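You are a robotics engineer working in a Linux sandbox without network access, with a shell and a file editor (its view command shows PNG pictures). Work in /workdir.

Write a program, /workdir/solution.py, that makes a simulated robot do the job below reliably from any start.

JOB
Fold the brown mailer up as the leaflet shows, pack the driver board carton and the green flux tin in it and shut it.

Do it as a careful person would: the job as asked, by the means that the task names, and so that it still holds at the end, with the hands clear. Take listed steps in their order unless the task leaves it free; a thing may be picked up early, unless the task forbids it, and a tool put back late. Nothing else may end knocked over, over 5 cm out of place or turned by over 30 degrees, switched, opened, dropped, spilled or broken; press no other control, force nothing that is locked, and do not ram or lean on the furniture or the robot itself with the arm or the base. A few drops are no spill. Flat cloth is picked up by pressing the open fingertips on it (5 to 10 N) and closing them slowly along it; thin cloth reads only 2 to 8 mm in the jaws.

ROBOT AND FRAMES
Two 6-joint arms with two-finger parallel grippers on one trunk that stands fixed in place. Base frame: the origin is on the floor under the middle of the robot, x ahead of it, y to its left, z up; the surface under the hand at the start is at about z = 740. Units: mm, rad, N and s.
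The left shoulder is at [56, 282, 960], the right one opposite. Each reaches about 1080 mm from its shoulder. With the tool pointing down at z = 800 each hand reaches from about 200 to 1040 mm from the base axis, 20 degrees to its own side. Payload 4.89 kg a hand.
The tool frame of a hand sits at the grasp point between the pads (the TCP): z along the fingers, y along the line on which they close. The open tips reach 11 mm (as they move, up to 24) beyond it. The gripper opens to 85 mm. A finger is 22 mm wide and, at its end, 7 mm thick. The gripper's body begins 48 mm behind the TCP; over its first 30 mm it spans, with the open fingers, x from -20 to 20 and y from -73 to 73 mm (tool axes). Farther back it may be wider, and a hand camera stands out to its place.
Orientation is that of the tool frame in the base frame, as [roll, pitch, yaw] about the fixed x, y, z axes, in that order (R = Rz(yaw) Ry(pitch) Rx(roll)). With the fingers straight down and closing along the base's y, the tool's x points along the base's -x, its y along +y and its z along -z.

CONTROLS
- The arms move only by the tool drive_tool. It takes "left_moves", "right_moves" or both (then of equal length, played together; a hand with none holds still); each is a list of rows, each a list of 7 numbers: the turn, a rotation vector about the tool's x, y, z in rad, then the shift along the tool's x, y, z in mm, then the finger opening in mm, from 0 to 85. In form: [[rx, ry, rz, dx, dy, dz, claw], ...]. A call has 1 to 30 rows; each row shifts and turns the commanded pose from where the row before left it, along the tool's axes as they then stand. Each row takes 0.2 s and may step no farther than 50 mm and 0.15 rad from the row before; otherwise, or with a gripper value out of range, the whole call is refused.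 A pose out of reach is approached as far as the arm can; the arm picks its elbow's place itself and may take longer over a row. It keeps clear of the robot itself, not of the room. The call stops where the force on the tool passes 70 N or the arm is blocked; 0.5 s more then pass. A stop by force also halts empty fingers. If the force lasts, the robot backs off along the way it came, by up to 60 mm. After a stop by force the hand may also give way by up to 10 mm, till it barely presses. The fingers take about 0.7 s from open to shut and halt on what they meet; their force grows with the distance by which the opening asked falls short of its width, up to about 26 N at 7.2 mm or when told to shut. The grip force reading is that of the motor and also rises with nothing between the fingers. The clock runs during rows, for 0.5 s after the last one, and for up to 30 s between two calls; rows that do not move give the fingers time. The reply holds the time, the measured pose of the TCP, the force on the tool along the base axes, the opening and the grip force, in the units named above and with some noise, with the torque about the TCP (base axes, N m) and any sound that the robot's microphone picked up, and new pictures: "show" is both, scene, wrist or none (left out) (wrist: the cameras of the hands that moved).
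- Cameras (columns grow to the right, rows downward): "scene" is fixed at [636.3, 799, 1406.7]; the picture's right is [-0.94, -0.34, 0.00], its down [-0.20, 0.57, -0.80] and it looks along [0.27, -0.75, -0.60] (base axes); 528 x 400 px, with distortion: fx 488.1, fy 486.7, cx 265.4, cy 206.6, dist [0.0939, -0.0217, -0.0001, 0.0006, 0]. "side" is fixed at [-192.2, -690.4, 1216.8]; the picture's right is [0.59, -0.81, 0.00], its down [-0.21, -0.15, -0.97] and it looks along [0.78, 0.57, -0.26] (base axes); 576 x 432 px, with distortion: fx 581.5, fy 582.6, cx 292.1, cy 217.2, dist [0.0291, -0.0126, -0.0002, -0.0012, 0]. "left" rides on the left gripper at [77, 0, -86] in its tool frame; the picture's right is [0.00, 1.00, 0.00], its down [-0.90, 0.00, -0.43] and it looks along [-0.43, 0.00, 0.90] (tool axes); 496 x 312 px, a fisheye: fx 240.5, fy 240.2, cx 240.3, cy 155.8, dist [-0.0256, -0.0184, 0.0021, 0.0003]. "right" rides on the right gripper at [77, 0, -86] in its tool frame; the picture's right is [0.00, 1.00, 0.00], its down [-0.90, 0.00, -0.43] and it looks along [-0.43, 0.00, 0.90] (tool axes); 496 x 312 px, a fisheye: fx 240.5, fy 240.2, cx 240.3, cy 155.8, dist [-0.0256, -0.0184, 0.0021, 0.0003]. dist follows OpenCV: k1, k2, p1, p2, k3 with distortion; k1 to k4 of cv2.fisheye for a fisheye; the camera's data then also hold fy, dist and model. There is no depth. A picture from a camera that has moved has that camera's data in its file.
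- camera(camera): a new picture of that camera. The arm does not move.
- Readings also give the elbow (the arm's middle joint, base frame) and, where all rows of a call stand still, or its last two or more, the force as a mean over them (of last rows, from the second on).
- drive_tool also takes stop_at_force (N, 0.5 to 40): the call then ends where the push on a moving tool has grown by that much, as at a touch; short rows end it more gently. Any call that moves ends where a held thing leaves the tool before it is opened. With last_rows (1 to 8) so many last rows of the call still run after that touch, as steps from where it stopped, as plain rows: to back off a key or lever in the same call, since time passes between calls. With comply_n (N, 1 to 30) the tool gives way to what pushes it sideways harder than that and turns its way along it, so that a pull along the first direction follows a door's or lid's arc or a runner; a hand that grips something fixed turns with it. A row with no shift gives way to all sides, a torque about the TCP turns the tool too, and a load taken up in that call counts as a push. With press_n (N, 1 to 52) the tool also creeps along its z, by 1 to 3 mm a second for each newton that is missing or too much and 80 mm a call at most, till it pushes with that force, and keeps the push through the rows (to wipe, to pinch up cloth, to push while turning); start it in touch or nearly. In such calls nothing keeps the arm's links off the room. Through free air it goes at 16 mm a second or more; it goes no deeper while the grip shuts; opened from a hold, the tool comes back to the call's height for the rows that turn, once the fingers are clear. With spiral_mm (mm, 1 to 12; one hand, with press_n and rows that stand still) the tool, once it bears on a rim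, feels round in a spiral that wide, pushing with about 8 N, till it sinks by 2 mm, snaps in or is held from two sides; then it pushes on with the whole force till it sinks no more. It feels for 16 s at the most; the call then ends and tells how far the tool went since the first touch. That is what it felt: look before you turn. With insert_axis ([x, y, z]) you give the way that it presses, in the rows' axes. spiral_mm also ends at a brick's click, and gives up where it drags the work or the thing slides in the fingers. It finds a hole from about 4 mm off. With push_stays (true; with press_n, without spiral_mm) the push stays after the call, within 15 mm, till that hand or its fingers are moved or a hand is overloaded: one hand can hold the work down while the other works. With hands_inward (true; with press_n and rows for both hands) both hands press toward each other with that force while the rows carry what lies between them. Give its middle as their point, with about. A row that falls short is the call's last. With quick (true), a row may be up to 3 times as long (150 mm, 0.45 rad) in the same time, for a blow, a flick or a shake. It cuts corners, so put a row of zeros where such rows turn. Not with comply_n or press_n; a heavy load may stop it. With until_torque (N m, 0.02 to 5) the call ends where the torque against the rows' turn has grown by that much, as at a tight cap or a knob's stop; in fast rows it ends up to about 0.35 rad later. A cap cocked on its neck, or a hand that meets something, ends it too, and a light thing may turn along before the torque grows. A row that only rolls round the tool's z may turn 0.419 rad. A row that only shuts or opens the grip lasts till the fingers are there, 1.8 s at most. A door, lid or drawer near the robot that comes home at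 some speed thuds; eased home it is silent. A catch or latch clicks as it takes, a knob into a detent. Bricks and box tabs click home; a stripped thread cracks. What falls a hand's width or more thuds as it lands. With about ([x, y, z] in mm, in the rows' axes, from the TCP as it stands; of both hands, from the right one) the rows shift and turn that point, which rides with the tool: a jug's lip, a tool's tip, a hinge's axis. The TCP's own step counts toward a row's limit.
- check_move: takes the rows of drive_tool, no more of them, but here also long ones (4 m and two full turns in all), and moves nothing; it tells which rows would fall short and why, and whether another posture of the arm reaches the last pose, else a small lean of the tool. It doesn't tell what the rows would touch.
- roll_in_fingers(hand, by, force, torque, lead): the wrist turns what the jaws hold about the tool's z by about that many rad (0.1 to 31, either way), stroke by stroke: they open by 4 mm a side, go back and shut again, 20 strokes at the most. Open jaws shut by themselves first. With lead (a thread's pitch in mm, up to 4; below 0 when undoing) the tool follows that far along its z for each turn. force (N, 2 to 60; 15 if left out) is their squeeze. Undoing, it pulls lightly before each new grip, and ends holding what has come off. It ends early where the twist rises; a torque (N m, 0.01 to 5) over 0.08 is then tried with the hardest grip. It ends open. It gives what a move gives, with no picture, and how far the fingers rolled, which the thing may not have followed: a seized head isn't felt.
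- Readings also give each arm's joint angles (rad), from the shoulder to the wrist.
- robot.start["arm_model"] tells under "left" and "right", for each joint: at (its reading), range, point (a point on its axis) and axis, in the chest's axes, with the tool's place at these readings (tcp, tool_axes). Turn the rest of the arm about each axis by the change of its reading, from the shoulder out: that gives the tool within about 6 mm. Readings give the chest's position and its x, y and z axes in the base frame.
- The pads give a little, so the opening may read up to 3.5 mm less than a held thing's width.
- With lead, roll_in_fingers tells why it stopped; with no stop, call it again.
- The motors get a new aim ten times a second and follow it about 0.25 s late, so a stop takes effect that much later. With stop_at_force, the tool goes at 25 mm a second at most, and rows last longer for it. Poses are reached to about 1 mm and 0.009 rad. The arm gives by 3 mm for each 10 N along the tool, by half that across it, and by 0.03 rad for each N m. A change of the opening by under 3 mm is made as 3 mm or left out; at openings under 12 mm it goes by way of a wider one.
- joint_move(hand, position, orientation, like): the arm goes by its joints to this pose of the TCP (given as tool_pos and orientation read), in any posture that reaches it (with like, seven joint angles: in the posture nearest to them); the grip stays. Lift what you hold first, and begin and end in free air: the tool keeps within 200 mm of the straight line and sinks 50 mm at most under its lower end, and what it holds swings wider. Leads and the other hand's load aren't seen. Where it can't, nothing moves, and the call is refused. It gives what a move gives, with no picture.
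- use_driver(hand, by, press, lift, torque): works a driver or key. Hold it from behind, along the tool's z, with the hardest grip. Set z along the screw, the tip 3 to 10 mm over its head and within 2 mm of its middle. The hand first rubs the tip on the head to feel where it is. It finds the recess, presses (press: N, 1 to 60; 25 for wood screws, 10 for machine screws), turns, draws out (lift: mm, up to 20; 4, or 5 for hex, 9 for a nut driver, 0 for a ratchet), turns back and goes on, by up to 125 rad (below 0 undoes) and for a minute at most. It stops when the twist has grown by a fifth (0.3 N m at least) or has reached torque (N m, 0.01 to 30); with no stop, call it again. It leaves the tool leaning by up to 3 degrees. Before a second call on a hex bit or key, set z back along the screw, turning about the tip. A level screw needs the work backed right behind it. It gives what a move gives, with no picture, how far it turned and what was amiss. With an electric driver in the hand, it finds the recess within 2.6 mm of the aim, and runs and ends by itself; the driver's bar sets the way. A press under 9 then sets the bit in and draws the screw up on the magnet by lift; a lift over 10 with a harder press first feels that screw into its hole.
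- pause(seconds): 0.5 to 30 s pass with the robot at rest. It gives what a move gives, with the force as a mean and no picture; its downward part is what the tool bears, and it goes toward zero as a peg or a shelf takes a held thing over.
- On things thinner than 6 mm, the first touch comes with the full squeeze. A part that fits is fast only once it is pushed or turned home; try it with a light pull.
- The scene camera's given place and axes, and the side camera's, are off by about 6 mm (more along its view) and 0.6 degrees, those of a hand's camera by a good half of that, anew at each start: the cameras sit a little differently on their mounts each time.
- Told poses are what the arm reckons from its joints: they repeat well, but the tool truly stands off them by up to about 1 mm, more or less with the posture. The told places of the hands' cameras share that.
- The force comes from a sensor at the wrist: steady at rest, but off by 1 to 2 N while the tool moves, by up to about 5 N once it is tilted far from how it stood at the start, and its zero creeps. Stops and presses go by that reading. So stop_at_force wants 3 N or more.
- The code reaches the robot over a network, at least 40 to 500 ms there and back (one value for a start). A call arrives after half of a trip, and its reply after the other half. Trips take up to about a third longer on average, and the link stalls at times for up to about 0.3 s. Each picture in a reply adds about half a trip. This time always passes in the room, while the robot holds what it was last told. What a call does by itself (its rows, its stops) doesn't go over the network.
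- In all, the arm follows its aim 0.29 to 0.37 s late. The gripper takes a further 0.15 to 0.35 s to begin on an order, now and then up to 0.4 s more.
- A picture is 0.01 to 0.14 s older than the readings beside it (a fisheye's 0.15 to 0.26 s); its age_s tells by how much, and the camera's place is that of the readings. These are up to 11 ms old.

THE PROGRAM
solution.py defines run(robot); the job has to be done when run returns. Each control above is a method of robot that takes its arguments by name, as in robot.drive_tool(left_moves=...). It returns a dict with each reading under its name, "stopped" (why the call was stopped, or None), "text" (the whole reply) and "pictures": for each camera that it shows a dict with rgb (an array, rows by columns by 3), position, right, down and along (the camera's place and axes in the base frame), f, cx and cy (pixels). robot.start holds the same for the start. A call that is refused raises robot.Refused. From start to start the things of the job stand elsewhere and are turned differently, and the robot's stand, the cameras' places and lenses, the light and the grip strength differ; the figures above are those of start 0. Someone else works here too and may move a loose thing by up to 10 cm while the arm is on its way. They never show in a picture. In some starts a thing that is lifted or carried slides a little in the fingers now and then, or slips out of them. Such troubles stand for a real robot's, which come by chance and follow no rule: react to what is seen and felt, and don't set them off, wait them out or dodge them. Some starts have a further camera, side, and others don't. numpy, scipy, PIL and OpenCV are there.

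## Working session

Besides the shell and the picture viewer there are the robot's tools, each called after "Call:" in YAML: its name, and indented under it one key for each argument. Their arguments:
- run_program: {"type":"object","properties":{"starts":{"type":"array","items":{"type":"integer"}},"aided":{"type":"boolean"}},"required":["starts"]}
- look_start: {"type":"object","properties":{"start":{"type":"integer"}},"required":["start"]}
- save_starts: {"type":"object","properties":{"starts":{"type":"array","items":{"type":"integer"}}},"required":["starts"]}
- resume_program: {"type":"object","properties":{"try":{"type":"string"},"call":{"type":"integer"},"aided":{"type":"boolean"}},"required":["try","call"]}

Start 0 reads:
clock: 0.0
left_tool_pos: [591.9, 270.5, 1025.5]
left_orientation: [-3.142, -0.002, 3.14]
left_ft_force: [0.0, 0.0, 0.0]
left_moment: [0.0, 0.0, 0.0]
left_finger_gap: 85.1
left_grasp_force: 0.1
left_joint angles: [0.028, 0.143, 0.0, 1.719, 1.862, 1.571, 0.028]
left_elbow: [120.0, 410.9, 1381.1]
right_tool_pos: [667.0, -192.5, 1004.2]
right_orientation: [-3.142, 0.0, -3.141]
right_ft_force: [0.0, 0.0, 0.0]
right_moment: [0.0, 0.0, 0.0]
right_finger_gap: 85.1
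right_grasp_force: 0.0
right_joint angles: [0.15, 0.38, 0.0, 1.471, 1.85, 1.571, 0.15]
right_elbow: [214.8, -389.1, 1355.0]
chest position: [-0.0, -0.0, 960.1]
chest axes: [[1.0, 0.0, 0.0], [0.0, 1.0, 0.0], [0.0, 0.0, 1.0]]
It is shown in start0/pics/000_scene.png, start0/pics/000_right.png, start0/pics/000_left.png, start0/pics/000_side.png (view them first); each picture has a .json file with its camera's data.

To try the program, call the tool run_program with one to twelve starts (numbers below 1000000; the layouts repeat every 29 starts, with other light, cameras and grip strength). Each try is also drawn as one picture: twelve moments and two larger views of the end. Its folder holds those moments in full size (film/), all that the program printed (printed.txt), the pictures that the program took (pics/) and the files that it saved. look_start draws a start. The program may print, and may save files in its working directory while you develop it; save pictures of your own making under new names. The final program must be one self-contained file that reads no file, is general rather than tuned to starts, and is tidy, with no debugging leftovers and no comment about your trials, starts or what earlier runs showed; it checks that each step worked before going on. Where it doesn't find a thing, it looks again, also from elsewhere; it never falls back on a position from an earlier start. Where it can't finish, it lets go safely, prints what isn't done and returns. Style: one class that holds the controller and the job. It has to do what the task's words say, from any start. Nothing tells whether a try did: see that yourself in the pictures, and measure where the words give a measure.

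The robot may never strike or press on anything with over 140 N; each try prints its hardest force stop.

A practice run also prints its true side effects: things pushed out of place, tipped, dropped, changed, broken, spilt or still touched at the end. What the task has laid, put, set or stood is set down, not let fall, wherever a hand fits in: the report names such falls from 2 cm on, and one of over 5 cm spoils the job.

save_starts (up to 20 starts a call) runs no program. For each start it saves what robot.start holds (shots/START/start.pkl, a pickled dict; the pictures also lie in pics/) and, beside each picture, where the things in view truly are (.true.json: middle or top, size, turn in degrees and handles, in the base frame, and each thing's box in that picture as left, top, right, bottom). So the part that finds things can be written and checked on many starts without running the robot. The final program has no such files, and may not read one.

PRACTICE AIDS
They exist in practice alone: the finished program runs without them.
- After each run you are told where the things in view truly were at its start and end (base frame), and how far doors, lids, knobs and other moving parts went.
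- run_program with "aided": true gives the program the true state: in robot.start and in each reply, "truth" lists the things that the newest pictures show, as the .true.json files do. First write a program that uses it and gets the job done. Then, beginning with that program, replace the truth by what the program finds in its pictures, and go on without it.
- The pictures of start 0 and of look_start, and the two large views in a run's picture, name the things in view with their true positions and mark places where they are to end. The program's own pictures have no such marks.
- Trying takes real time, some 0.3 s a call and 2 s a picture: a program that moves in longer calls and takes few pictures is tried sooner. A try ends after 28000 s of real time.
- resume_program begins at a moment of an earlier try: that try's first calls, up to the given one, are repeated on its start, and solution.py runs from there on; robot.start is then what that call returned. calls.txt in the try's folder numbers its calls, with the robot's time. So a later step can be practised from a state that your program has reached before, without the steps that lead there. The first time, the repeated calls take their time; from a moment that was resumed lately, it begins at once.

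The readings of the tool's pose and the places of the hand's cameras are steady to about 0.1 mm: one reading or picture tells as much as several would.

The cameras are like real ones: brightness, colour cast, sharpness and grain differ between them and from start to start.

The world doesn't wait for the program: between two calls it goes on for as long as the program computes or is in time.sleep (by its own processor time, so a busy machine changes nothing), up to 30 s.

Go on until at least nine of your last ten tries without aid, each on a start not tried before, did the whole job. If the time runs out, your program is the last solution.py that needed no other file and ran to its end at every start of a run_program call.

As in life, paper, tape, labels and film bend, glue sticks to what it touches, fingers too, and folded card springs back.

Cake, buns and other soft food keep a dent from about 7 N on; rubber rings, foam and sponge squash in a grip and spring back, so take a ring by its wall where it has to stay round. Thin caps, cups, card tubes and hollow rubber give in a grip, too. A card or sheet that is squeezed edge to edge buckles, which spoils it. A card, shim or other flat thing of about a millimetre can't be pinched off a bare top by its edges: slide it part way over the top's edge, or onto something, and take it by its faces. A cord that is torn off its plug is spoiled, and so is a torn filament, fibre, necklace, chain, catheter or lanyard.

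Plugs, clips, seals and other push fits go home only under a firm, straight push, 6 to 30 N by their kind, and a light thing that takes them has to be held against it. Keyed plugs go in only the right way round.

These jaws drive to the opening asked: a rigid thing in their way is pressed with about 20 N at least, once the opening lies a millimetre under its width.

```bash
cd /workdir; ls -laR . | head -50; cat start0/pics/*.json; nproc; free -g; python3 -V
```

```text
.:
total 16
drwxr-xr-x  4 agent agent 4096 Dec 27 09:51 .
drwxr-xr-x 22 root  root  4096 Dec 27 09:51 ..
drwxr-xr-x  2 agent agent 4096 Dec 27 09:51 pics
drwxr-xr-x  3 agent agent 4096 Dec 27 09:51 start0

./pics:
total 8
drwxr-xr-x 2 agent agent 4096 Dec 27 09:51 .
drwxr-xr-x 4 agent agent 4096 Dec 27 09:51 ..

./start0:
total 12
drwxr-xr-x 3 agent agent 4096 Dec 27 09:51 .
drwxr-xr-x 4 agent agent 4096 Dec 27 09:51 ..
drwxr-xr-x 2 agent agent 4096 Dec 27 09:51 pics

./start0/pics:
total 1120
drwxr-xr-x 2 agent agent   4096 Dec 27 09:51 .
drwxr-xr-x 3 agent agent   4096 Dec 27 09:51 ..
-rw-r--r-- 1 agent agent    269 Jan  1  1970 000_left.json
-rw-r--r-- 1 agent agent 206063 Jan  1  1970 000_left.png
-rw-r--r-- 1 agent agent    268 Jan  1  1970 000_right.json
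-rw-r--r-- 1 agent agent 242494 Jan  1  1970 000_right.png
-rw-r--r-- 1 agent agent    273 Jan  1  1970 000_scene.json
-rw-r--r-- 1 agent agent 347861 Jan  1  1970 000_scene.png
-rw-r--r-- 1 agent agent    278 Jan  1  1970 000_side.json
-rw-r--r-- 1 agent agent 316537 Jan  1  1970 000_side.png
{"position": [515.8, 270.6, 1112.4], "right": [0.0017, 1.0, 0.0007], "down": [0.903, -0.0018, 0.4297], "along": [0.4297, -0.0002, -0.903], "f": 240.5, "cx": 240.3, "cy": 155.8, "fy": 240.2, "dist": [-0.0256, -0.0184, 0.0021, 0.0003], "model": "fisheye", "age_s": 0.193}{"position": [590.3, -191.3, 1090.1], "right": [0.0003, 1.0, 0.0012], "down": [0.903, -0.0008, 0.4297], "along": [0.4297, 0.001, -0.903], "f": 240.5, "cx": 240.3, "cy": 155.8, "fy": 240.2, "dist": [-0.0256, -0.0184, 0.0021, 0.0003], "model": "fisheye", "age_s": 0.204}{"position": [636.3, 799.0, 1406.7], "right": [-0.9419, -0.3359, 0.0], "down": [-0.2032, 0.5698, -0.7963], "along": [0.2674, -0.75, -0.605], "f": 488.1, "cx": 265.4, "cy": 206.6, "fy": 486.7, "dist": [0.0939, -0.0217, -0.0001, 0.0006, 0], "model": "radial", "age_s": 0.123}{"position": [-192.2, -690.4, 1216.8], "right": [0.5893, -0.8079, 0.0], "down": [-0.2092, -0.1526, -0.9659], "along": [0.7804, 0.5692, -0.2589], "f": 581.5, "cx": 292.1, "cy": 217.2, "fy": 582.6, "dist": [0.0291, -0.0126, -0.0002, -0.0012, 0], "model": "radial", "age_s": 0.115}2
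               total        used        free      shared  buff/cache   available
Mem:               3           0           3           0           0           3
Swap:              0           0           0
Python 3.13.15
```

View /workdir/start0/pics/000_scene.png

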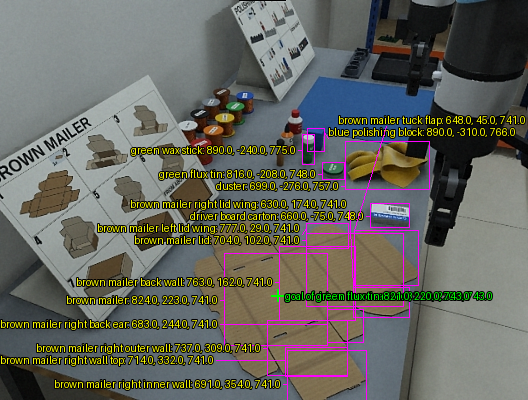

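View /workdir/start0/pics/000_right.png

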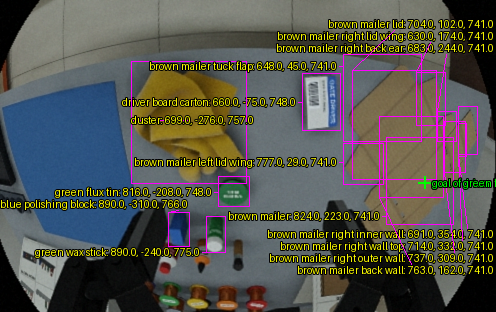

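View /workdir/start0/pics/000_left.png

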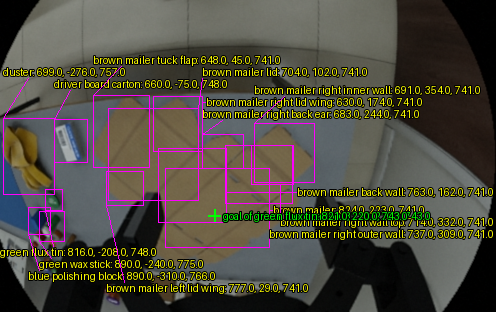

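View /workdir/start0/pics/000_side.png

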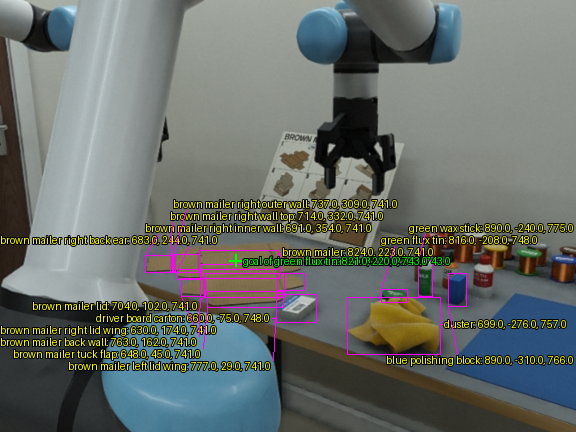

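Call:
save_starts:
  starts: [0,1,2,3,4,5,6,7,8,9,10,11,12,13,14]

```text
shots/0: start.pkl, pics/000_scene.true.json, pics/000_right.true.json, pics/000_left.true.json, pics/000_side.true.json
shots/1: start.pkl, pics/000_scene.true.json, pics/000_right.true.json, pics/000_left.true.json, pics/000_side.true.json
shots/2: start.pkl, pics/000_scene.true.json, pics/000_right.true.json, pics/000_left.true.json, pics/000_side.true.json
shots/3: start.pkl, pics/000_scene.true.json, pics/000_right.true.json, pics/000_left.true.json, pics/000_side.true.json
shots/4: start.pkl, pics/000_scene.true.json, pics/000_right.true.json, pics/000_left.true.json, pics/000_side.true.json
shots/5: start.pkl, pics/000_scene.true.json, pics/000_right.true.json, pics/000_left.true.json, pics/000_side.true.json
shots/6: start.pkl, pics/000_scene.true.json, pics/000_right.true.json, pics/000_left.true.json, pics/000_side.true.json
shots/7: start.pkl, pics/000_scene.true.json, pics/000_right.true.json, pics/000_left.true.json, pics/000_side.true.json
shots/8: start.pkl, pics/000_scene.true.json, pics/000_right.true.json, pics/000_left.true.json, pics/000_side.true.json
shots/9: start.pkl, pics/000_scene.true.json, pics/000_right.true.json, pics/000_left.true.json, pics/000_side.true.json
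shots/10: start.pkl, pics/000_scene.true.json, pics/000_right.true.json, pics/000_left.true.json, pics/000_side.true.json
shots/11: start.pkl, pics/000_scene.true.json, pics/000_right.true.json, pics/000_left.true.json, pics/000_side.true.json
shots/12: start.pkl, pics/000_scene.true.json, pics/000_right.true.json, pics/000_left.true.json, pics/000_side.true.json
shots/13: start.pkl, pics/000_scene.true.json, pics/000_right.true.json, pics/000_left.true.json, pics/000_side.true.json
shots/14: start.pkl, pics/000_scene.true.json, pics/000_right.true.json, pics/000_left.true.json, pics/000_side.true.json
```

Call:
save_starts:
  starts: [15,16,17,18,19,20,21,22,23,24,25,26,27,28]

```text
shots/15: start.pkl, pics/000_scene.true.json, pics/000_right.true.json, pics/000_left.true.json, pics/000_side.true.json
shots/16: start.pkl, pics/000_scene.true.json, pics/000_right.true.json, pics/000_left.true.json, pics/000_side.true.json
shots/17: start.pkl, pics/000_scene.true.json, pics/000_right.true.json, pics/000_left.true.json, pics/000_side.true.json
shots/18: start.pkl, pics/000_scene.true.json, pics/000_right.true.json, pics/000_left.true.json, pics/000_side.true.json
shots/19: start.pkl, pics/000_scene.true.json, pics/000_right.true.json, pics/000_left.true.json, pics/000_side.true.json
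shots/20: start.pkl, pics/000_scene.true.json, pics/000_right.true.json, pics/000_left.true.json, pics/000_side.true.json
shots/21: start.pkl, pics/000_scene.true.json, pics/000_right.true.json, pics/000_left.true.json, pics/000_side.true.json
shots/22: start.pkl, pics/000_scene.true.json, pics/000_right.true.json, pics/000_left.true.json, pics/000_side.true.json
shots/23: start.pkl, pics/000_scene.true.json, pics/000_right.true.json, pics/000_left.true.json, pics/000_side.true.json
shots/24: start.pkl, pics/000_scene.true.json, pics/000_right.true.json, pics/000_left.true.json, pics/000_side.true.json
shots/25: start.pkl, pics/000_scene.true.json, pics/000_right.true.json, pics/000_left.true.json, pics/000_side.true.json
shots/26: start.pkl, pics/000_scene.true.json, pics/000_right.true.json, pics/000_left.true.json, pics/000_side.true.json
shots/27: start.pkl, pics/000_scene.true.json, pics/000_right.true.json, pics/000_left.true.json, pics/000_side.true.json
shots/28: start.pkl, pics/000_scene.true.json, pics/000_right.true.json, pics/000_left.true.json, pics/000_side.true.json
```

```bash
cd /workdir; ls shots/0 shots/0/pics; cat shots/0/pics/000_scene.true.json; echo; python3 -c "
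import pickle
s=pickle.load(open('shots/0/start.pkl','rb'))
for k,v in s.items():
    if k=='pictures':
        for c,p in v.items(): print(c,{a:(b if a!='rgb' else b.shape) for a,b in p.items()})
    else: print(k,':',v)
"
```

```text
shots/0:
pics
start.pkl

shots/0/pics:
000_left.json
000_left.png
000_left.true.json
000_right.json
000_right.png
000_right.true.json
000_scene.json
000_scene.png
000_scene.true.json
000_side.json
000_side.png
000_side.true.json
{"time_s": 0.0, "things": [{"name": "brown mailer", "centre": [824.0, 223.0, 741.0], "size": [186.0, 113.0, 3.0], "yaw": 135.0, "tilt": 0, "foot_top_z": [740.0, 743.0], "box": [224, 253, 327, 345]}, {"name": "driver board carton", "centre": [660.0, -75.0, 748.0], "size": [78.0, 48.0, 17.0], "yaw": 8.0, "tilt": 0, "foot_top_z": [740.0, 757.0], "box": [370, 203, 409, 227]}, {"name": "brown mailer inside", "top": [821.0, 220.0, 743.0], "size": [142.0, 86.0], "yaw": 135.0}, {"name": "green flux tin", "centre": [816.0, -208.0, 748.0], "size": [51.0, 51.0, 17.0], "yaw": -89.0, "tilt": 0, "foot_top_z": [740.0, 757.0], "box": [322, 162, 344, 179]}, {"name": "duster", "centre": [699.0, -276.0, 757.0], "corners": [[603.0, -310.0, 762.0], [662.0, -360.0, 741.0], [799.0, -281.0, 746.0], [765.0, -186.0, 741.0]], "top_z": 786.0, "own_corners": [[765.0, -186.0, 741.0], [799.0, -281.0, 746.0], [630.0, -288.0, 749.0], [645.0, -199.0, 741.0]], "lies_open": 0.25, "box": [345, 141, 429, 189]}, {"name": "brown mailer right back ear", "centre": [683.0, 244.0, 741.0], "handles": [[672.0, 260.0, 741.0]], "moves": "turns", "axis": [0.7, 0.71, 0.0], "pivot": [699.0, 225.0, 741.0], "now": 0.0, "shut_open": [90.0, 0.0], "box": [327, 309, 363, 342]}, {"name": "brown mailer right lid wing", "centre": [630.0, 174.0, 741.0], "handles": [[608.0,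 180.0, 741.0]], "moves": "turns", "axis": [0.7, 0.71, 0.0], "pivot": [647.0, 161.0, 741.0], "now": 0.0, "shut_open": [90.0, 0.0], "box": [353, 287, 409, 317]}, {"name": "brown mailer right inner wall", "centre": [691.0, 354.0, 741.0], "handles": [[676.0, 369.0, 741.0]], "moves": "turns", "axis": [0.7, 0.71, 0.0], "pivot": [711.0, 334.0, 741.0], "now": 0.0, "shut_open": [90.0, 0.0], "box": [287, 350, 366, 408]}, {"name": "brown mailer right wall top", "centre": [714.0, 332.0, 741.0], "moves": "turns", "axis": [0.7, 0.71, 0.0], "pivot": [716.0, 329.0, 741.0], "now": 0.0, "shut_open": [90.0, 0.0], "box": [285, 347, 347, 376]}, {"name": "brown mailer right outer wall", "centre": [737.0, 309.0, 741.0], "moves": "turns", "axis": [0.7, 0.71, 0.0], "pivot": [757.0, 288.0, 741.0], "now": -0.0, "shut_open": [90.0, 0.0], "box": [267, 320, 347, 375]}, {"name": "green wax stick", "centre": [890.0, -240.0, 775.0], "size": [27.0, 27.0, 70.0], "yaw": -90.0, "tilt": 0, "foot_top_z": [740.0, 810.0], "box": [302, 134, 314, 164]}, {"name": "blue polishing block", "centre": [890.0, -310.0, 766.0], "size": [22.0, 40.0, 52.0], "yaw": -90.0, "tilt": 0, "foot_top_z": [740.0, 792.0], "box": [307, 128, 324, 151]}, {"name": "brown mailer lid", "centre": [704.0, 102.0, 741.0], "moves": "turns", "axis": [-0.71, 0.7, 0.0], "pivot": [743.0, 141.0, 741.0], "now": -0.0, "shut_open": [90.0, 0.0], "box": [306, 233, 403, 306]}, {"name": "brown mailer back wall", "centre": [763.0, 162.0, 741.0], "moves": "turns", "axis": [-0.71, 0.7, 0.0], "pivot": [784.0, 182.0, 741.0], "now": -0.0, "shut_open": [90.0, 0.0], "box": [279, 246, 355, 320]}, {"name": "brown mailer tuck flap", "centre": [648.0, 45.0, 741.0], "handles": [[636.0, 33.0, 741.0]], "moves": "turns", "axis": [-0.71, 0.7, 0.0], "pivot": [666.0, 63.0, 741.0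], "now": -0.0, "shut_open": [90.0, 0.0], "box": [354, 230, 418, 285]}, {"name": "brown mailer left lid wing", "centre": [777.0, 29.0, 741.0], "handles": [[783.0, 7.0, 741.0]], "moves": "turns", "axis": [-0.7, -0.71, 0.0], "pivot": [764.0, 46.0, 741.0], "now": 0.0, "shut_open": [90.0, 0.0], "box": [306, 223, 348, 248]}]}
stopped : None
text : clock: 0.0
left_tool_pos: [591.9, 270.5, 1025.5]
left_orientation: [-3.142, -0.002, 3.14]
left_ft_force: [0.0, 0.0, 0.0]
left_moment: [0.0, 0.0, 0.0]
left_finger_gap: 85.1
left_grasp_force: 0.1
left_joint angles: [0.028, 0.143, 0.0, 1.719, 1.862, 1.571, 0.028]
left_elbow: [120.0, 410.9, 1381.1]
right_tool_pos: [667.0, -192.5, 1004.2]
right_orientation: [-3.142, 0.0, -3.141]
right_ft_force: [0.0, 0.0, 0.0]
right_moment: [0.0, 0.0, 0.0]
right_finger_gap: 85.1
right_grasp_force: 0.0
right_joint angles: [0.15, 0.38, 0.0, 1.471, 1.85, 1.571, 0.15]
right_elbow: [214.8, -389.1, 1355.0]
chest position: [-0.0, -0.0, 960.1]
chest axes: [[1.0, 0.0, 0.0], [0.0, 1.0, 0.0], [0.0, 0.0, 1.0]]
clock : 0.0
left_tool_pos : [591.9, 270.5, 1025.5]
left_orientation : [-3.142, -0.002, 3.14]
left_ft_force : [0.0, 0.0, 0.0]
left_moment : [0.0, 0.0, 0.0]
left_finger_gap : 85.1
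left_grasp_force : 0.1
left_joint angles : [0.028, 0.143, 0.0, 1.719, 1.862, 1.571, 0.028]
left_elbow : [120.0, 410.9, 1381.1]
right_tool_pos : [667.0, -192.5, 1004.2]
right_orientation : [-3.142, 0.0, -3.141]
right_ft_force : [0.0, 0.0, 0.0]
right_moment : [0.0, 0.0, 0.0]
right_finger_gap : 85.1
right_grasp_force : 0.0
right_joint angles : [0.15, 0.38, 0.0, 1.471, 1.85, 1.571, 0.15]
right_elbow : [214.8, -389.1, 1355.0]
chest position : [-0.0, -0.0, 960.1]
chest axes : [[1.0, 0.0, 0.0], [0.0, 1.0, 0.0], [0.0, 0.0, 1.0]]
scene {'position': array([ 636.3,  799. , 1406.7]), 'right': array([-0.9419, -0.3359,  0.    ]), 'down': array([-0.2032,  0.5698, -0.7963]), 'along': array([ 0.2674, -0.75  , -0.605 ]), 'f': 488.1, 'cx': 265.4, 'cy': 206.6, 'fy': 486.7, 'dist': array([ 0.0939, -0.0217, -0.0001,  0.0006,  0.    ]), 'model': 'radial', 'age_s': 0.123, 'rgb': (400, 528, 3)}
right {'position': array([ 590.3, -191.3, 1090.1]), 'right': array([3.0e-04, 1.0e+00, 1.2e-03]), 'down': array([ 9.030e-01, -8.000e-04,  4.297e-01]), 'along': array([ 0.4297,  0.001 , -0.903 ]), 'f': 240.5, 'cx': 240.3, 'cy': 155.8, 'fy': 240.2, 'dist': array([-0.0256, -0.0184,  0.0021,  0.0003]), 'model': 'fisheye', 'age_s': 0.204, 'rgb': (312, 496, 3)}
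left {'position': array([ 515.8,  270.6, 1112.4]), 'right': array([1.7e-03, 1.0e+00, 7.0e-04]), 'down': array([ 0.903 , -0.0018,  0.4297]), 'along': array([ 4.297e-01, -2.000e-04, -9.030e-01]), 'f': 240.5, 'cx': 240.3, 'cy': 155.8, 'fy': 240.2, 'dist': array([-0.0256, -0.0184,  0.0021,  0.0003]), 'model': 'fisheye', 'age_s': 0.193, 'rgb': (312, 496, 3)}
side {'position': array([-192.2, -690.4, 1216.8]), 'right': array([ 0.5893, -0.8079,  0.    ]), 'down': array([-0.2092, -0.1526, -0.9659]), 'along': array([ 0.7804,  0.5692, -0.2589]), 'f': 581.5, 'cx': 292.1, 'cy': 217.2, 'fy': 582.6, 'dist': array([ 0.0291, -0.0126, -0.0002, -0.0012,  0.    ]), 'model': 'radial', 'age_s': 0.115, 'rgb': (432, 576, 3)}
arm_model : {'left': {'at': [0.02862, 0.14329, 0.0, 1.72002, 1.86244, 1.57045, 0.02775], 'range': [[-2.96706, 2.96706], [-1.65806, 1.95477], [0.0, 0.0], [0.03491, 2.86234], [-1.15192, 4.76475], [-2.96706, 2.96706], [-3.05433, 3.05433]], 'point': [[60.0, 420.0, 0.0], [56.1, 282.1, 0.0], [56.1, 282.1, 0.0], [120.5, 411.3, 420.6], [495.7, 400.5, 307.6], [492.0, 273.6, 307.6], [591.9, 270.7, 207.5]], 'axis': [[0.0, 0.0, -1.0], [0.0286, 0.9996, 0.0], [0.0, 0.0, 0.0], [0.0286, 0.9996, 0.0], [-0.0286, -0.9996, 0.0], [0.9996, -0.0286, -0.001], [0.001, 0.0003, 1.0]], 'slides': [False, False, False, False, False, False, False], 'tcp': [591.8, 270.6, 65.5], 'tool_axes': [[-1.0, 0.001, 0.001], [0.0009, 1.0, -0.0003], [-0.001, -0.0003, -1.0]]}, 'right': {'at': [0.15045, 0.38013, 0.0, 1.47079, 1.85022, 1.57062, 0.14975], 'range': [[-2.96706, 2.96706], [-1.65806, 1.95477], [0.0, 0.0], [0.03491, 2.86234], [-1.15192, 4.76475], [-2.96706, 2.96706], [-3.05433, 3.05433]], 'point': [[60.0, -420.0, 0.0], [39.3, -283.6, 0.0], [39.3, -283.6, 0.0], [214.8, -389.4, 394.7], [587.3, -333.0, 286.3], [568.3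, -207.4, 286.3], [667.1, -192.4, 186.2]], 'axis': [[0.0, 0.0, 1.0], [-0.1499, 0.9887, 0.0], [0.0, 0.0, 0.0], [-0.1499, 0.9887, 0.0], [0.1499, -0.9887, 0.0], [-0.9887, -0.1499, 0.0008], [-0.0008, 0.0001, -1.0]], 'slides': [False, False, False, False, False, False, False], 'tcp': [666.9, -192.4, 44.2], 'tool_axes': [[-1.0, -0.0007, 0.0008], [-0.0007, 1.0, 0.0001], [-0.0008, 0.0001, -1.0]]}}
```

```bash
cd /workdir; mkdir -p tmp; cat > tmp/ov.py <<'E'
import pickle,json,glob,numpy as np,cv2
from PIL import Image
for s in range(29):
    st=pickle.load(open(f'shots/{s}/start.pkl','rb'))
    th={}
    for f in glob.glob(f'shots/{s}/pics/*.true.json'):
        for t in json.load(open(f))['things']: th[t['name']]=t
    print(s,list(st['pictures']), st['left_tool_pos'],st['right_tool_pos'])
    for n in ['brown mailer','brown mailer inside','driver board carton','green flux tin']:
        t=th.get(n)
        if t: print('    ',n,t.get('centre',t.get('top')),t['size'],t['yaw'])
    print('     other',[ (n,[int(x) for x in t['centre'][:2]]) for n,t in th.items() if not n.startswith('brown m') and n not in ('driver board carton','green flux tin')])
    t=th.get('brown mailer lid'); print('     lid',t and t['centre'])
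ims=[Image.fromarray(pickle.load(open(f'shots/{s}/start.pkl','rb'))['pictures']['scene']['rgb']).resize((528,400)) for s in range(29)]
for k in range(0,29,12):
    W=Image.new('RGB',(528*4,1200))
    for i,im in enumerate(ims[k:k+12]): W.paste(im,(i%4*528,i//4*400))
    W.save(f'tmp/ov{k}.png')
st=pickle.load(open(f'shots/0/start.pkl','rb'))
Image.fromarray(st['pictures']['scene']['rgb']).resize((528*3,1200),Image.BICUBIC).save('tmp/s0.png')
E
python3 tmp/ov.py
```

```text
0 ['scene', 'right', 'left', 'side'] [591.9, 270.5, 1025.5] [667.0, -192.5, 1004.2]
     brown mailer [824.0, 223.0, 741.0] [186.0, 113.0, 3.0] 135.0
     brown mailer inside [821.0, 220.0, 743.0] [142.0, 86.0] 135.0
     driver board carton [660.0, -75.0, 748.0] [78.0, 48.0, 17.0] 8.0
     green flux tin [816.0, -208.0, 748.0] [51.0, 51.0, 17.0] -89.0
     other [('duster', [699, -276]), ('green wax stick', [890, -240]), ('blue polishing block', [890, -310])]
     lid [704.0, 102.0, 741.0]
1 ['scene', 'right', 'left', 'side'] [684.4, 361.2, 1067.2] [552.9, -93.6, 1039.9]
     brown mailer [710.0, 229.0, 741.0] [186.0, 113.0, 3.0] -106.0
     brown mailer inside [714.0, 228.0, 743.0] [142.0, 86.0] -106.0
     driver board carton [798.0, -104.0, 748.0] [78.0, 48.0, 17.0] 108.0
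     green flux tin [921.0, 0.0, 748.0] [51.0, 51.0, 17.0] 95.0
     other [('duster', [699, -276])]
     lid None
2 ['scene', 'right', 'left', 'side'] [602.4, 258.3, 1061.5] [683.8, -332.8, 1026.6]
     brown mailer [771.0, 81.0, 741.0] [186.0, 113.0, 3.0] -117.0
     brown mailer inside [774.0, 79.0, 743.0] [142.0, 86.0] -117.0
     driver board carton [798.0, -213.0, 748.0] [78.0, 48.0, 17.0] 175.0
     green flux tin [919.0, -271.0, 748.0] [51.0, 51.0, 17.0] -114.0
     other [('duster', [750, -376]), ('green wax stick', [940, -340]), ('blue polishing block', [940, -410]), ('dusting brush', [1000, -300])]
     lid None
3 ['scene', 'right', 'left', 'side'] [539.2, 337.0, 1019.5] [562.1, -212.6, 975.5]
     brown mailer [785.0, 204.0, 741.0] [186.0, 113.0, 3.0] -89.0
     brown mailer inside [789.0, 204.0, 743.0] [142.0, 86.0] -89.0
     driver board carton [734.0, -98.0, 748.0] [78.0, 48.0, 17.0] -85.0
     green flux tin [921.0, -22.0, 748.0] [51.0, 51.0, 17.0] -5.0
     other [('duster', [749, -226]), ('green wax stick', [940, -190]), ('blue polishing block', [940, -260])]
     lid None
4 ['scene', 'right', 'left', 'side'] [587.8, 354.1, 1079.2] [618.5, -167.9, 1058.3]
     brown mailer [805.0, 206.0, 741.0] [186.0, 113.0, 3.0] -146.0
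     brown mailer inside [807.0, 203.0, 743.0] [142.0, 86.0] -146.0
     driver board carton [703.0, -70.0, 748.0] [78.0, 48.0, 17.0] 106.0
     green flux tin [880.0, -169.0, 748.0] [51.0, 51.0, 17.0] 62.0
     other [('duster', [699, -276]), ('green wax stick', [890, -240]), ('blue polishing block', [890, -310]), ('dusting brush', [950, -200])]
     lid None
5 ['scene', 'right', 'left', 'side'] [514.5, 326.2, 1007.1] [532.1, -177.5, 993.2]
     brown mailer [707.0, 183.0, 741.0] [186.0, 113.0, 3.0] -65.0
     brown mailer inside [710.0, 184.0, 743.0] [142.0, 86.0] -65.0
     driver board carton [731.0, -139.0, 748.0] [78.0, 48.0, 17.0] 86.0
     green flux tin [947.0, -32.0, 748.0] [51.0, 51.0, 17.0] 142.0
     other [('duster', [699, -276])]
     lid None
6 ['scene', 'right', 'left', 'side'] [656.6, 462.0, 1056.3] [546.0, -127.4, 994.0]
     brown mailer [730.0, 256.0, 741.0] [186.0, 113.0, 3.0] -108.0
     brown mailer inside [734.0, 255.0, 743.0] [142.0, 86.0] -108.0
     driver board carton [731.0, -113.0, 748.0] [78.0, 48.0, 17.0] 2.0
     green flux tin [879.0, -75.0, 748.0] [51.0, 51.0, 17.0] 126.0
     other [('duster', [699, -276])]
     lid None
7 ['scene', 'right', 'left', 'side'] [693.1, 328.8, 993.7] [677.9, -190.4, 974.0]
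     brown mailer [797.0, 158.0, 741.0] [186.0, 113.0, 3.0] -55.0
     brown mailer inside [800.0, 160.0, 743.0] [142.0, 86.0] -55.0
     driver board carton [670.0, -90.0, 748.0] [78.0, 48.0, 17.0] -116.0
     green flux tin [819.0, -199.0, 748.0] [51.0, 51.0, 17.0] -2.0
     other [('duster', [699, -376]), ('green wax stick', [890, -340]), ('dusting brush', [950, -300])]
     lid None
8 ['scene', 'right', 'left', 'side'] [679.3, 379.1, 1022.3] [539.4, -153.3, 1058.2]
     brown mailer [770.0, 260.0, 741.0] [186.0, 113.0, 3.0] -118.0
     brown mailer inside [773.0, 258.0, 743.0] [142.0, 86.0] -118.0
     driver board carton [930.0, -110.0, 748.0] [78.0, 48.0, 17.0] -118.0
     green flux tin [720.0, -13.0, 748.0] [51.0, 51.0, 17.0] -56.0
     other [('duster', [699, -276])]
     lid None
9 ['scene', 'right', 'left', 'side'] [495.1, 417.5, 1043.0] [425.8, -536.5, 1054.8]
     brown mailer [754.0, 293.0, 741.0] [186.0, 113.0, 3.0] -96.0
     brown mailer inside [758.0, 293.0, 743.0] [142.0, 86.0] -96.0
     driver board carton [935.0, 95.0, 748.0] [78.0, 48.0, 17.0] 23.0
     green flux tin [1008.0, -11.0, 748.0] [51.0, 51.0, 17.0] 32.0
     other []
     lid None
10 ['scene', 'right', 'left', 'side'] [503.0, 247.1, 1075.7] [542.9, -140.4, 1068.4]
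     brown mailer [851.0, 157.0, 741.0] [186.0, 113.0, 3.0] 74.0
     brown mailer inside [848.0, 158.0, 743.0] [142.0, 86.0] 74.0
     driver board carton [685.0, -52.0, 748.0] [78.0, 48.0, 17.0] 135.0
     green flux tin [949.0, -81.0, 748.0] [51.0, 51.0, 17.0] -13.0
     other [('duster', [699, -326])]
     lid [688.0, 202.0, 741.0]
11 ['scene', 'right', 'left', 'side'] [658.5, 255.5, 1079.8] [658.1, -226.3, 1055.2]
     brown mailer [724.0, 96.0, 741.0] [186.0, 113.0, 3.0] -82.0
     brown mailer inside [728.0, 97.0, 743.0] [142.0, 86.0] -82.0
     driver board carton [709.0, -199.0, 748.0] [78.0, 48.0, 17.0] 130.0
     green flux tin [955.0, -103.0, 748.0] [51.0, 51.0, 17.0] 124.0
     other [('duster', [749, -376])]
     lid None
12 ['scene', 'right', 'left', 'side'] [694.7, 356.6, 1025.9] [643.3, -189.3, 1063.7]
     brown mailer [777.0, 140.0, 741.0] [186.0, 113.0, 3.0] -97.0
     brown mailer inside [781.0, 140.0, 743.0] [142.0, 86.0] -97.0
     driver board carton [794.0, -138.0, 748.0] [78.0, 48.0, 17.0] -176.0
     green flux tin [654.0, -84.0, 748.0] [51.0, 51.0, 17.0] 106.0
     other [('duster', [749, -326])]
     lid None
13 ['scene', 'right', 'left', 'side'] [608.9, 188.0, 1067.8] [719.8, -336.9, 978.8]
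     brown mailer [758.0, 60.0, 741.0] [186.0, 113.0, 3.0] -76.0
     brown mailer inside [762.0, 61.0, 743.0] [142.0, 86.0] -76.0
     driver board carton [760.0, -244.0, 748.0] [78.0, 48.0, 17.0] -66.0
     green flux tin [908.0, -137.0, 748.0] [51.0, 51.0, 17.0] 143.0
     other [('duster', [750, -376]), ('green wax stick', [940, -340]), ('blue polishing block', [940, -410]), ('dusting brush', [1000, -300]), ('orange oil bottle', [1005, -370])]
     lid None
14 ['scene', 'right', 'left', 'side'] [545.7, 347.7, 1058.3] [540.2, -150.5, 1064.9]
     brown mailer [718.0, 197.0, 741.0] [186.0, 113.0, 3.0] -62.0
     brown mailer inside [722.0, 199.0, 743.0] [142.0, 86.0] -62.0
     driver board carton [714.0, -55.0, 748.0] [78.0, 48.0, 17.0] 136.0
     green flux tin [998.0, -37.0, 748.0] [51.0, 51.0, 17.0] 173.0
     other [('duster', [699, -276])]
     lid None
15 ['scene', 'right', 'left', 'side'] [544.7, 277.6, 1054.0] [656.8, -123.4, 991.9]
     brown mailer [746.0, 235.0, 741.0] [186.0, 113.0, 3.0] -114.0
     brown mailer inside [749.0, 233.0, 743.0] [142.0, 86.0] -114.0
     driver board carton [638.0, -20.0, 748.0] [78.0, 48.0, 17.0] 72.0
     green flux tin [747.0, -55.0, 748.0] [51.0, 51.0, 17.0] 61.0
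     other [('duster', [699, -276]), ('green wax stick', [890, -240]), ('dusting brush', [950, -200]), ('blue polishing block', [890, -310])]
     lid None
16 ['scene', 'right', 'left', 'side'] [546.5, 404.2, 1024.5] [552.3, -97.1, 1043.6]
     brown mailer [738.0, 250.0, 741.0] [186.0, 113.0, 3.0] -104.0
     brown mailer inside [741.0, 249.0, 743.0] [142.0, 86.0] -104.0
     driver board carton [661.0, -45.0, 748.0] [78.0, 48.0, 17.0] -84.0
     green flux tin [810.0, 16.0, 748.0] [51.0, 51.0, 17.0] -68.0
     other [('duster', [699, -226])]
     lid None
17 ['scene', 'right', 'left', 'side'] [596.2, 396.8, 983.8] [639.4, -158.6, 1040.9]
     brown mailer [825.0, 279.0, 741.0] [186.0, 113.0, 3.0] -49.0
     brown mailer inside [828.0, 281.0, 743.0] [142.0, 86.0] -49.0
     driver board carton [757.0, 52.0, 748.0] [78.0, 48.0, 17.0] -42.0
     green flux tin [808.0, -137.0, 748.0] [51.0, 51.0, 17.0] -97.0
     other [('duster', [749, -276]), ('green wax stick', [940, -240])]
     lid [954.0, 389.0, 741.0]
18 ['scene', 'right', 'left', 'side'] [589.4, 302.3, 1070.5] [537.3, -160.7, 1068.1]
     brown mailer [797.0, 234.0, 741.0] [186.0, 113.0, 3.0] -165.0
     brown mailer inside [798.0, 230.0, 743.0] [142.0, 86.0] -165.0
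     driver board carton [799.0, -185.0, 748.0] [78.0, 48.0, 17.0] -116.0
     green flux tin [899.0, -158.0, 748.0] [51.0, 51.0, 17.0] 159.0
     other [('duster', [749, -326])]
     lid None
19 ['scene', 'right', 'left', 'side'] [667.9, 400.6, 972.9] [531.4, -178.5, 1051.6]
     brown mailer [783.0, 170.0, 741.0] [186.0, 113.0, 3.0] -156.0
     brown mailer inside [784.0, 166.0, 743.0] [142.0, 86.0] -156.0
     driver board carton [713.0, -127.0, 748.0] [78.0, 48.0, 17.0] 137.0
     green flux tin [641.0, -27.0, 748.0] [51.0, 51.0, 17.0] -12.0
     other [('duster', [749, -276])]
     lid None
20 ['scene', 'right', 'left', 'side'] [675.6, 352.5, 1004.0] [642.3, -256.9, 1075.4]
     brown mailer [810.0, 173.0, 741.0] [186.0, 113.0, 3.0] -14.0
     brown mailer inside [811.0, 177.0, 743.0] [142.0, 86.0] -14.0
     driver board carton [762.0, -85.0, 748.0] [78.0, 48.0, 17.0] 136.0
     green flux tin [905.0, -69.0, 748.0] [51.0, 51.0, 17.0] -160.0
     other [('duster', [749, -226])]
     lid [852.0, 337.0, 741.0]
21 ['scene', 'right', 'left', 'side'] [706.1, 335.7, 1010.5] [531.9, -176.9, 1061.8]
     brown mailer [691.0, 151.0, 741.0] [186.0, 113.0, 3.0] -71.0
     brown mailer inside [695.0, 152.0, 743.0] [142.0, 86.0] -71.0
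     driver board carton [838.0, -108.0, 748.0] [78.0, 48.0, 17.0] 178.0
     green flux tin [907.0, 15.0, 748.0] [51.0, 51.0, 17.0] -138.0
     other [('duster', [699, -276])]
     lid [851.0, 207.0, 741.0]
22 ['scene', 'right', 'left', 'side'] [666.5, 343.8, 1048.9] [645.0, -294.8, 995.9]
     brown mailer [887.0, 91.0, 741.0] [186.0, 113.0, 3.0] 92.0
     brown mailer inside [883.0, 91.0, 743.0] [142.0, 86.0] 92.0
     driver board carton [703.0, -114.0, 748.0] [78.0, 48.0, 17.0] 145.0
     green flux tin [824.0, -215.0, 748.0] [51.0, 51.0, 17.0] 50.0
     other [('duster', [700, -326]), ('green wax stick', [890, -290]), ('blue polishing block', [890, -360]), ('dusting brush', [950, -250]), ('orange oil bottle', [955, -320]), ('metal polish bottle', [955, -390])]
     lid None
23 ['scene', 'right', 'left', 'side'] [516.2, 217.7, 1079.3] [610.3, -188.6, 1053.3]
     brown mailer [756.0, 135.0, 741.0] [186.0, 113.0, 3.0] -72.0
     brown mailer inside [759.0, 136.0, 743.0] [142.0, 86.0] -72.0
     driver board carton [724.0, -169.0, 748.0] [78.0, 48.0, 17.0] 91.0
     green flux tin [974.0, -172.0, 748.0] [51.0, 51.0, 17.0] -19.0
     other [('duster', [749, -426])]
     lid None
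24 ['scene', 'right', 'left', 'side'] [601.0, 469.9, 1080.5] [554.3, -602.4, 981.8]
     brown mailer [794.0, 308.0, 741.0] [186.0, 113.0, 3.0] -180.0
     brown mailer inside [794.0, 304.0, 743.0] [142.0, 86.0] -180.0
     driver board carton [660.0, 24.0, 748.0] [78.0, 48.0, 17.0] 26.0
     green flux tin [767.0, -57.0, 748.0] [51.0, 51.0, 17.0] -32.0
     other [('duster', [699, -276])]
     lid None
25 ['scene', 'right', 'left', 'side'] [700.9, 384.9, 1032.2] [601.4, -85.0, 1039.5]
     brown mailer [754.0, 256.0, 741.0] [186.0, 113.0, 3.0] -106.0
     brown mailer inside [758.0, 255.0, 743.0] [142.0, 86.0] -106.0
     driver board carton [650.0, -42.0, 748.0] [78.0, 48.0, 17.0] -7.0
     green flux tin [859.0, 34.0, 748.0] [51.0, 51.0, 17.0] -99.0
     other [('duster', [699, -276])]
     lid None
26 ['scene', 'right', 'left', 'side'] [507.7, 237.4, 1072.8] [707.3, -300.4, 995.5]
     brown mailer [788.0, 125.0, 741.0] [186.0, 113.0, 3.0] -64.0
     brown mailer inside [791.0, 127.0, 743.0] [142.0, 86.0] -64.0
     driver board carton [713.0, -118.0, 748.0] [78.0, 48.0, 17.0] -162.0
     green flux tin [852.0, -165.0, 748.0] [51.0, 51.0, 17.0] 92.0
     other [('duster', [750, -326]), ('green wax stick', [940, -290]), ('blue polishing block', [940, -360]), ('dusting brush', [1000, -250]), ('orange oil bottle', [1005, -320]), ('metal polish bottle', [1005, -390])]
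     lid None
27 ['scene', 'right', 'left', 'side'] [515.2, 222.1, 1076.4] [528.4, -186.8, 1023.0]
     brown mailer [738.0, 189.0, 741.0] [186.0, 113.0, 3.0] -105.0
     brown mailer inside [742.0, 188.0, 743.0] [142.0, 86.0] -105.0
     driver board carton [728.0, -94.0, 748.0] [78.0, 48.0, 17.0] 177.0
     green flux tin [829.0, -141.0, 748.0] [51.0, 51.0, 17.0] -51.0
     other [('duster', [749, -326])]
     lid None
28 ['scene', 'right', 'left', 'side'] [608.8, 448.5, 1051.1] [620.8, -173.9, 1002.3]
     brown mailer [731.0, 262.0, 741.0] [186.0, 113.0, 3.0] 62.0
     brown mailer inside [728.0, 263.0, 743.0] [142.0, 86.0] 62.0
     driver board carton [952.0, -17.0, 748.0] [78.0, 48.0, 17.0] -98.0
     green flux tin [628.0, -53.0, 748.0] [51.0, 51.0, 17.0] 155.0
     other [('duster', [700, -176]), ('green wax stick', [890, -140]), ('blue polishing block', [890, -210])]
     lid [582.0, 341.0, 741.0]
```

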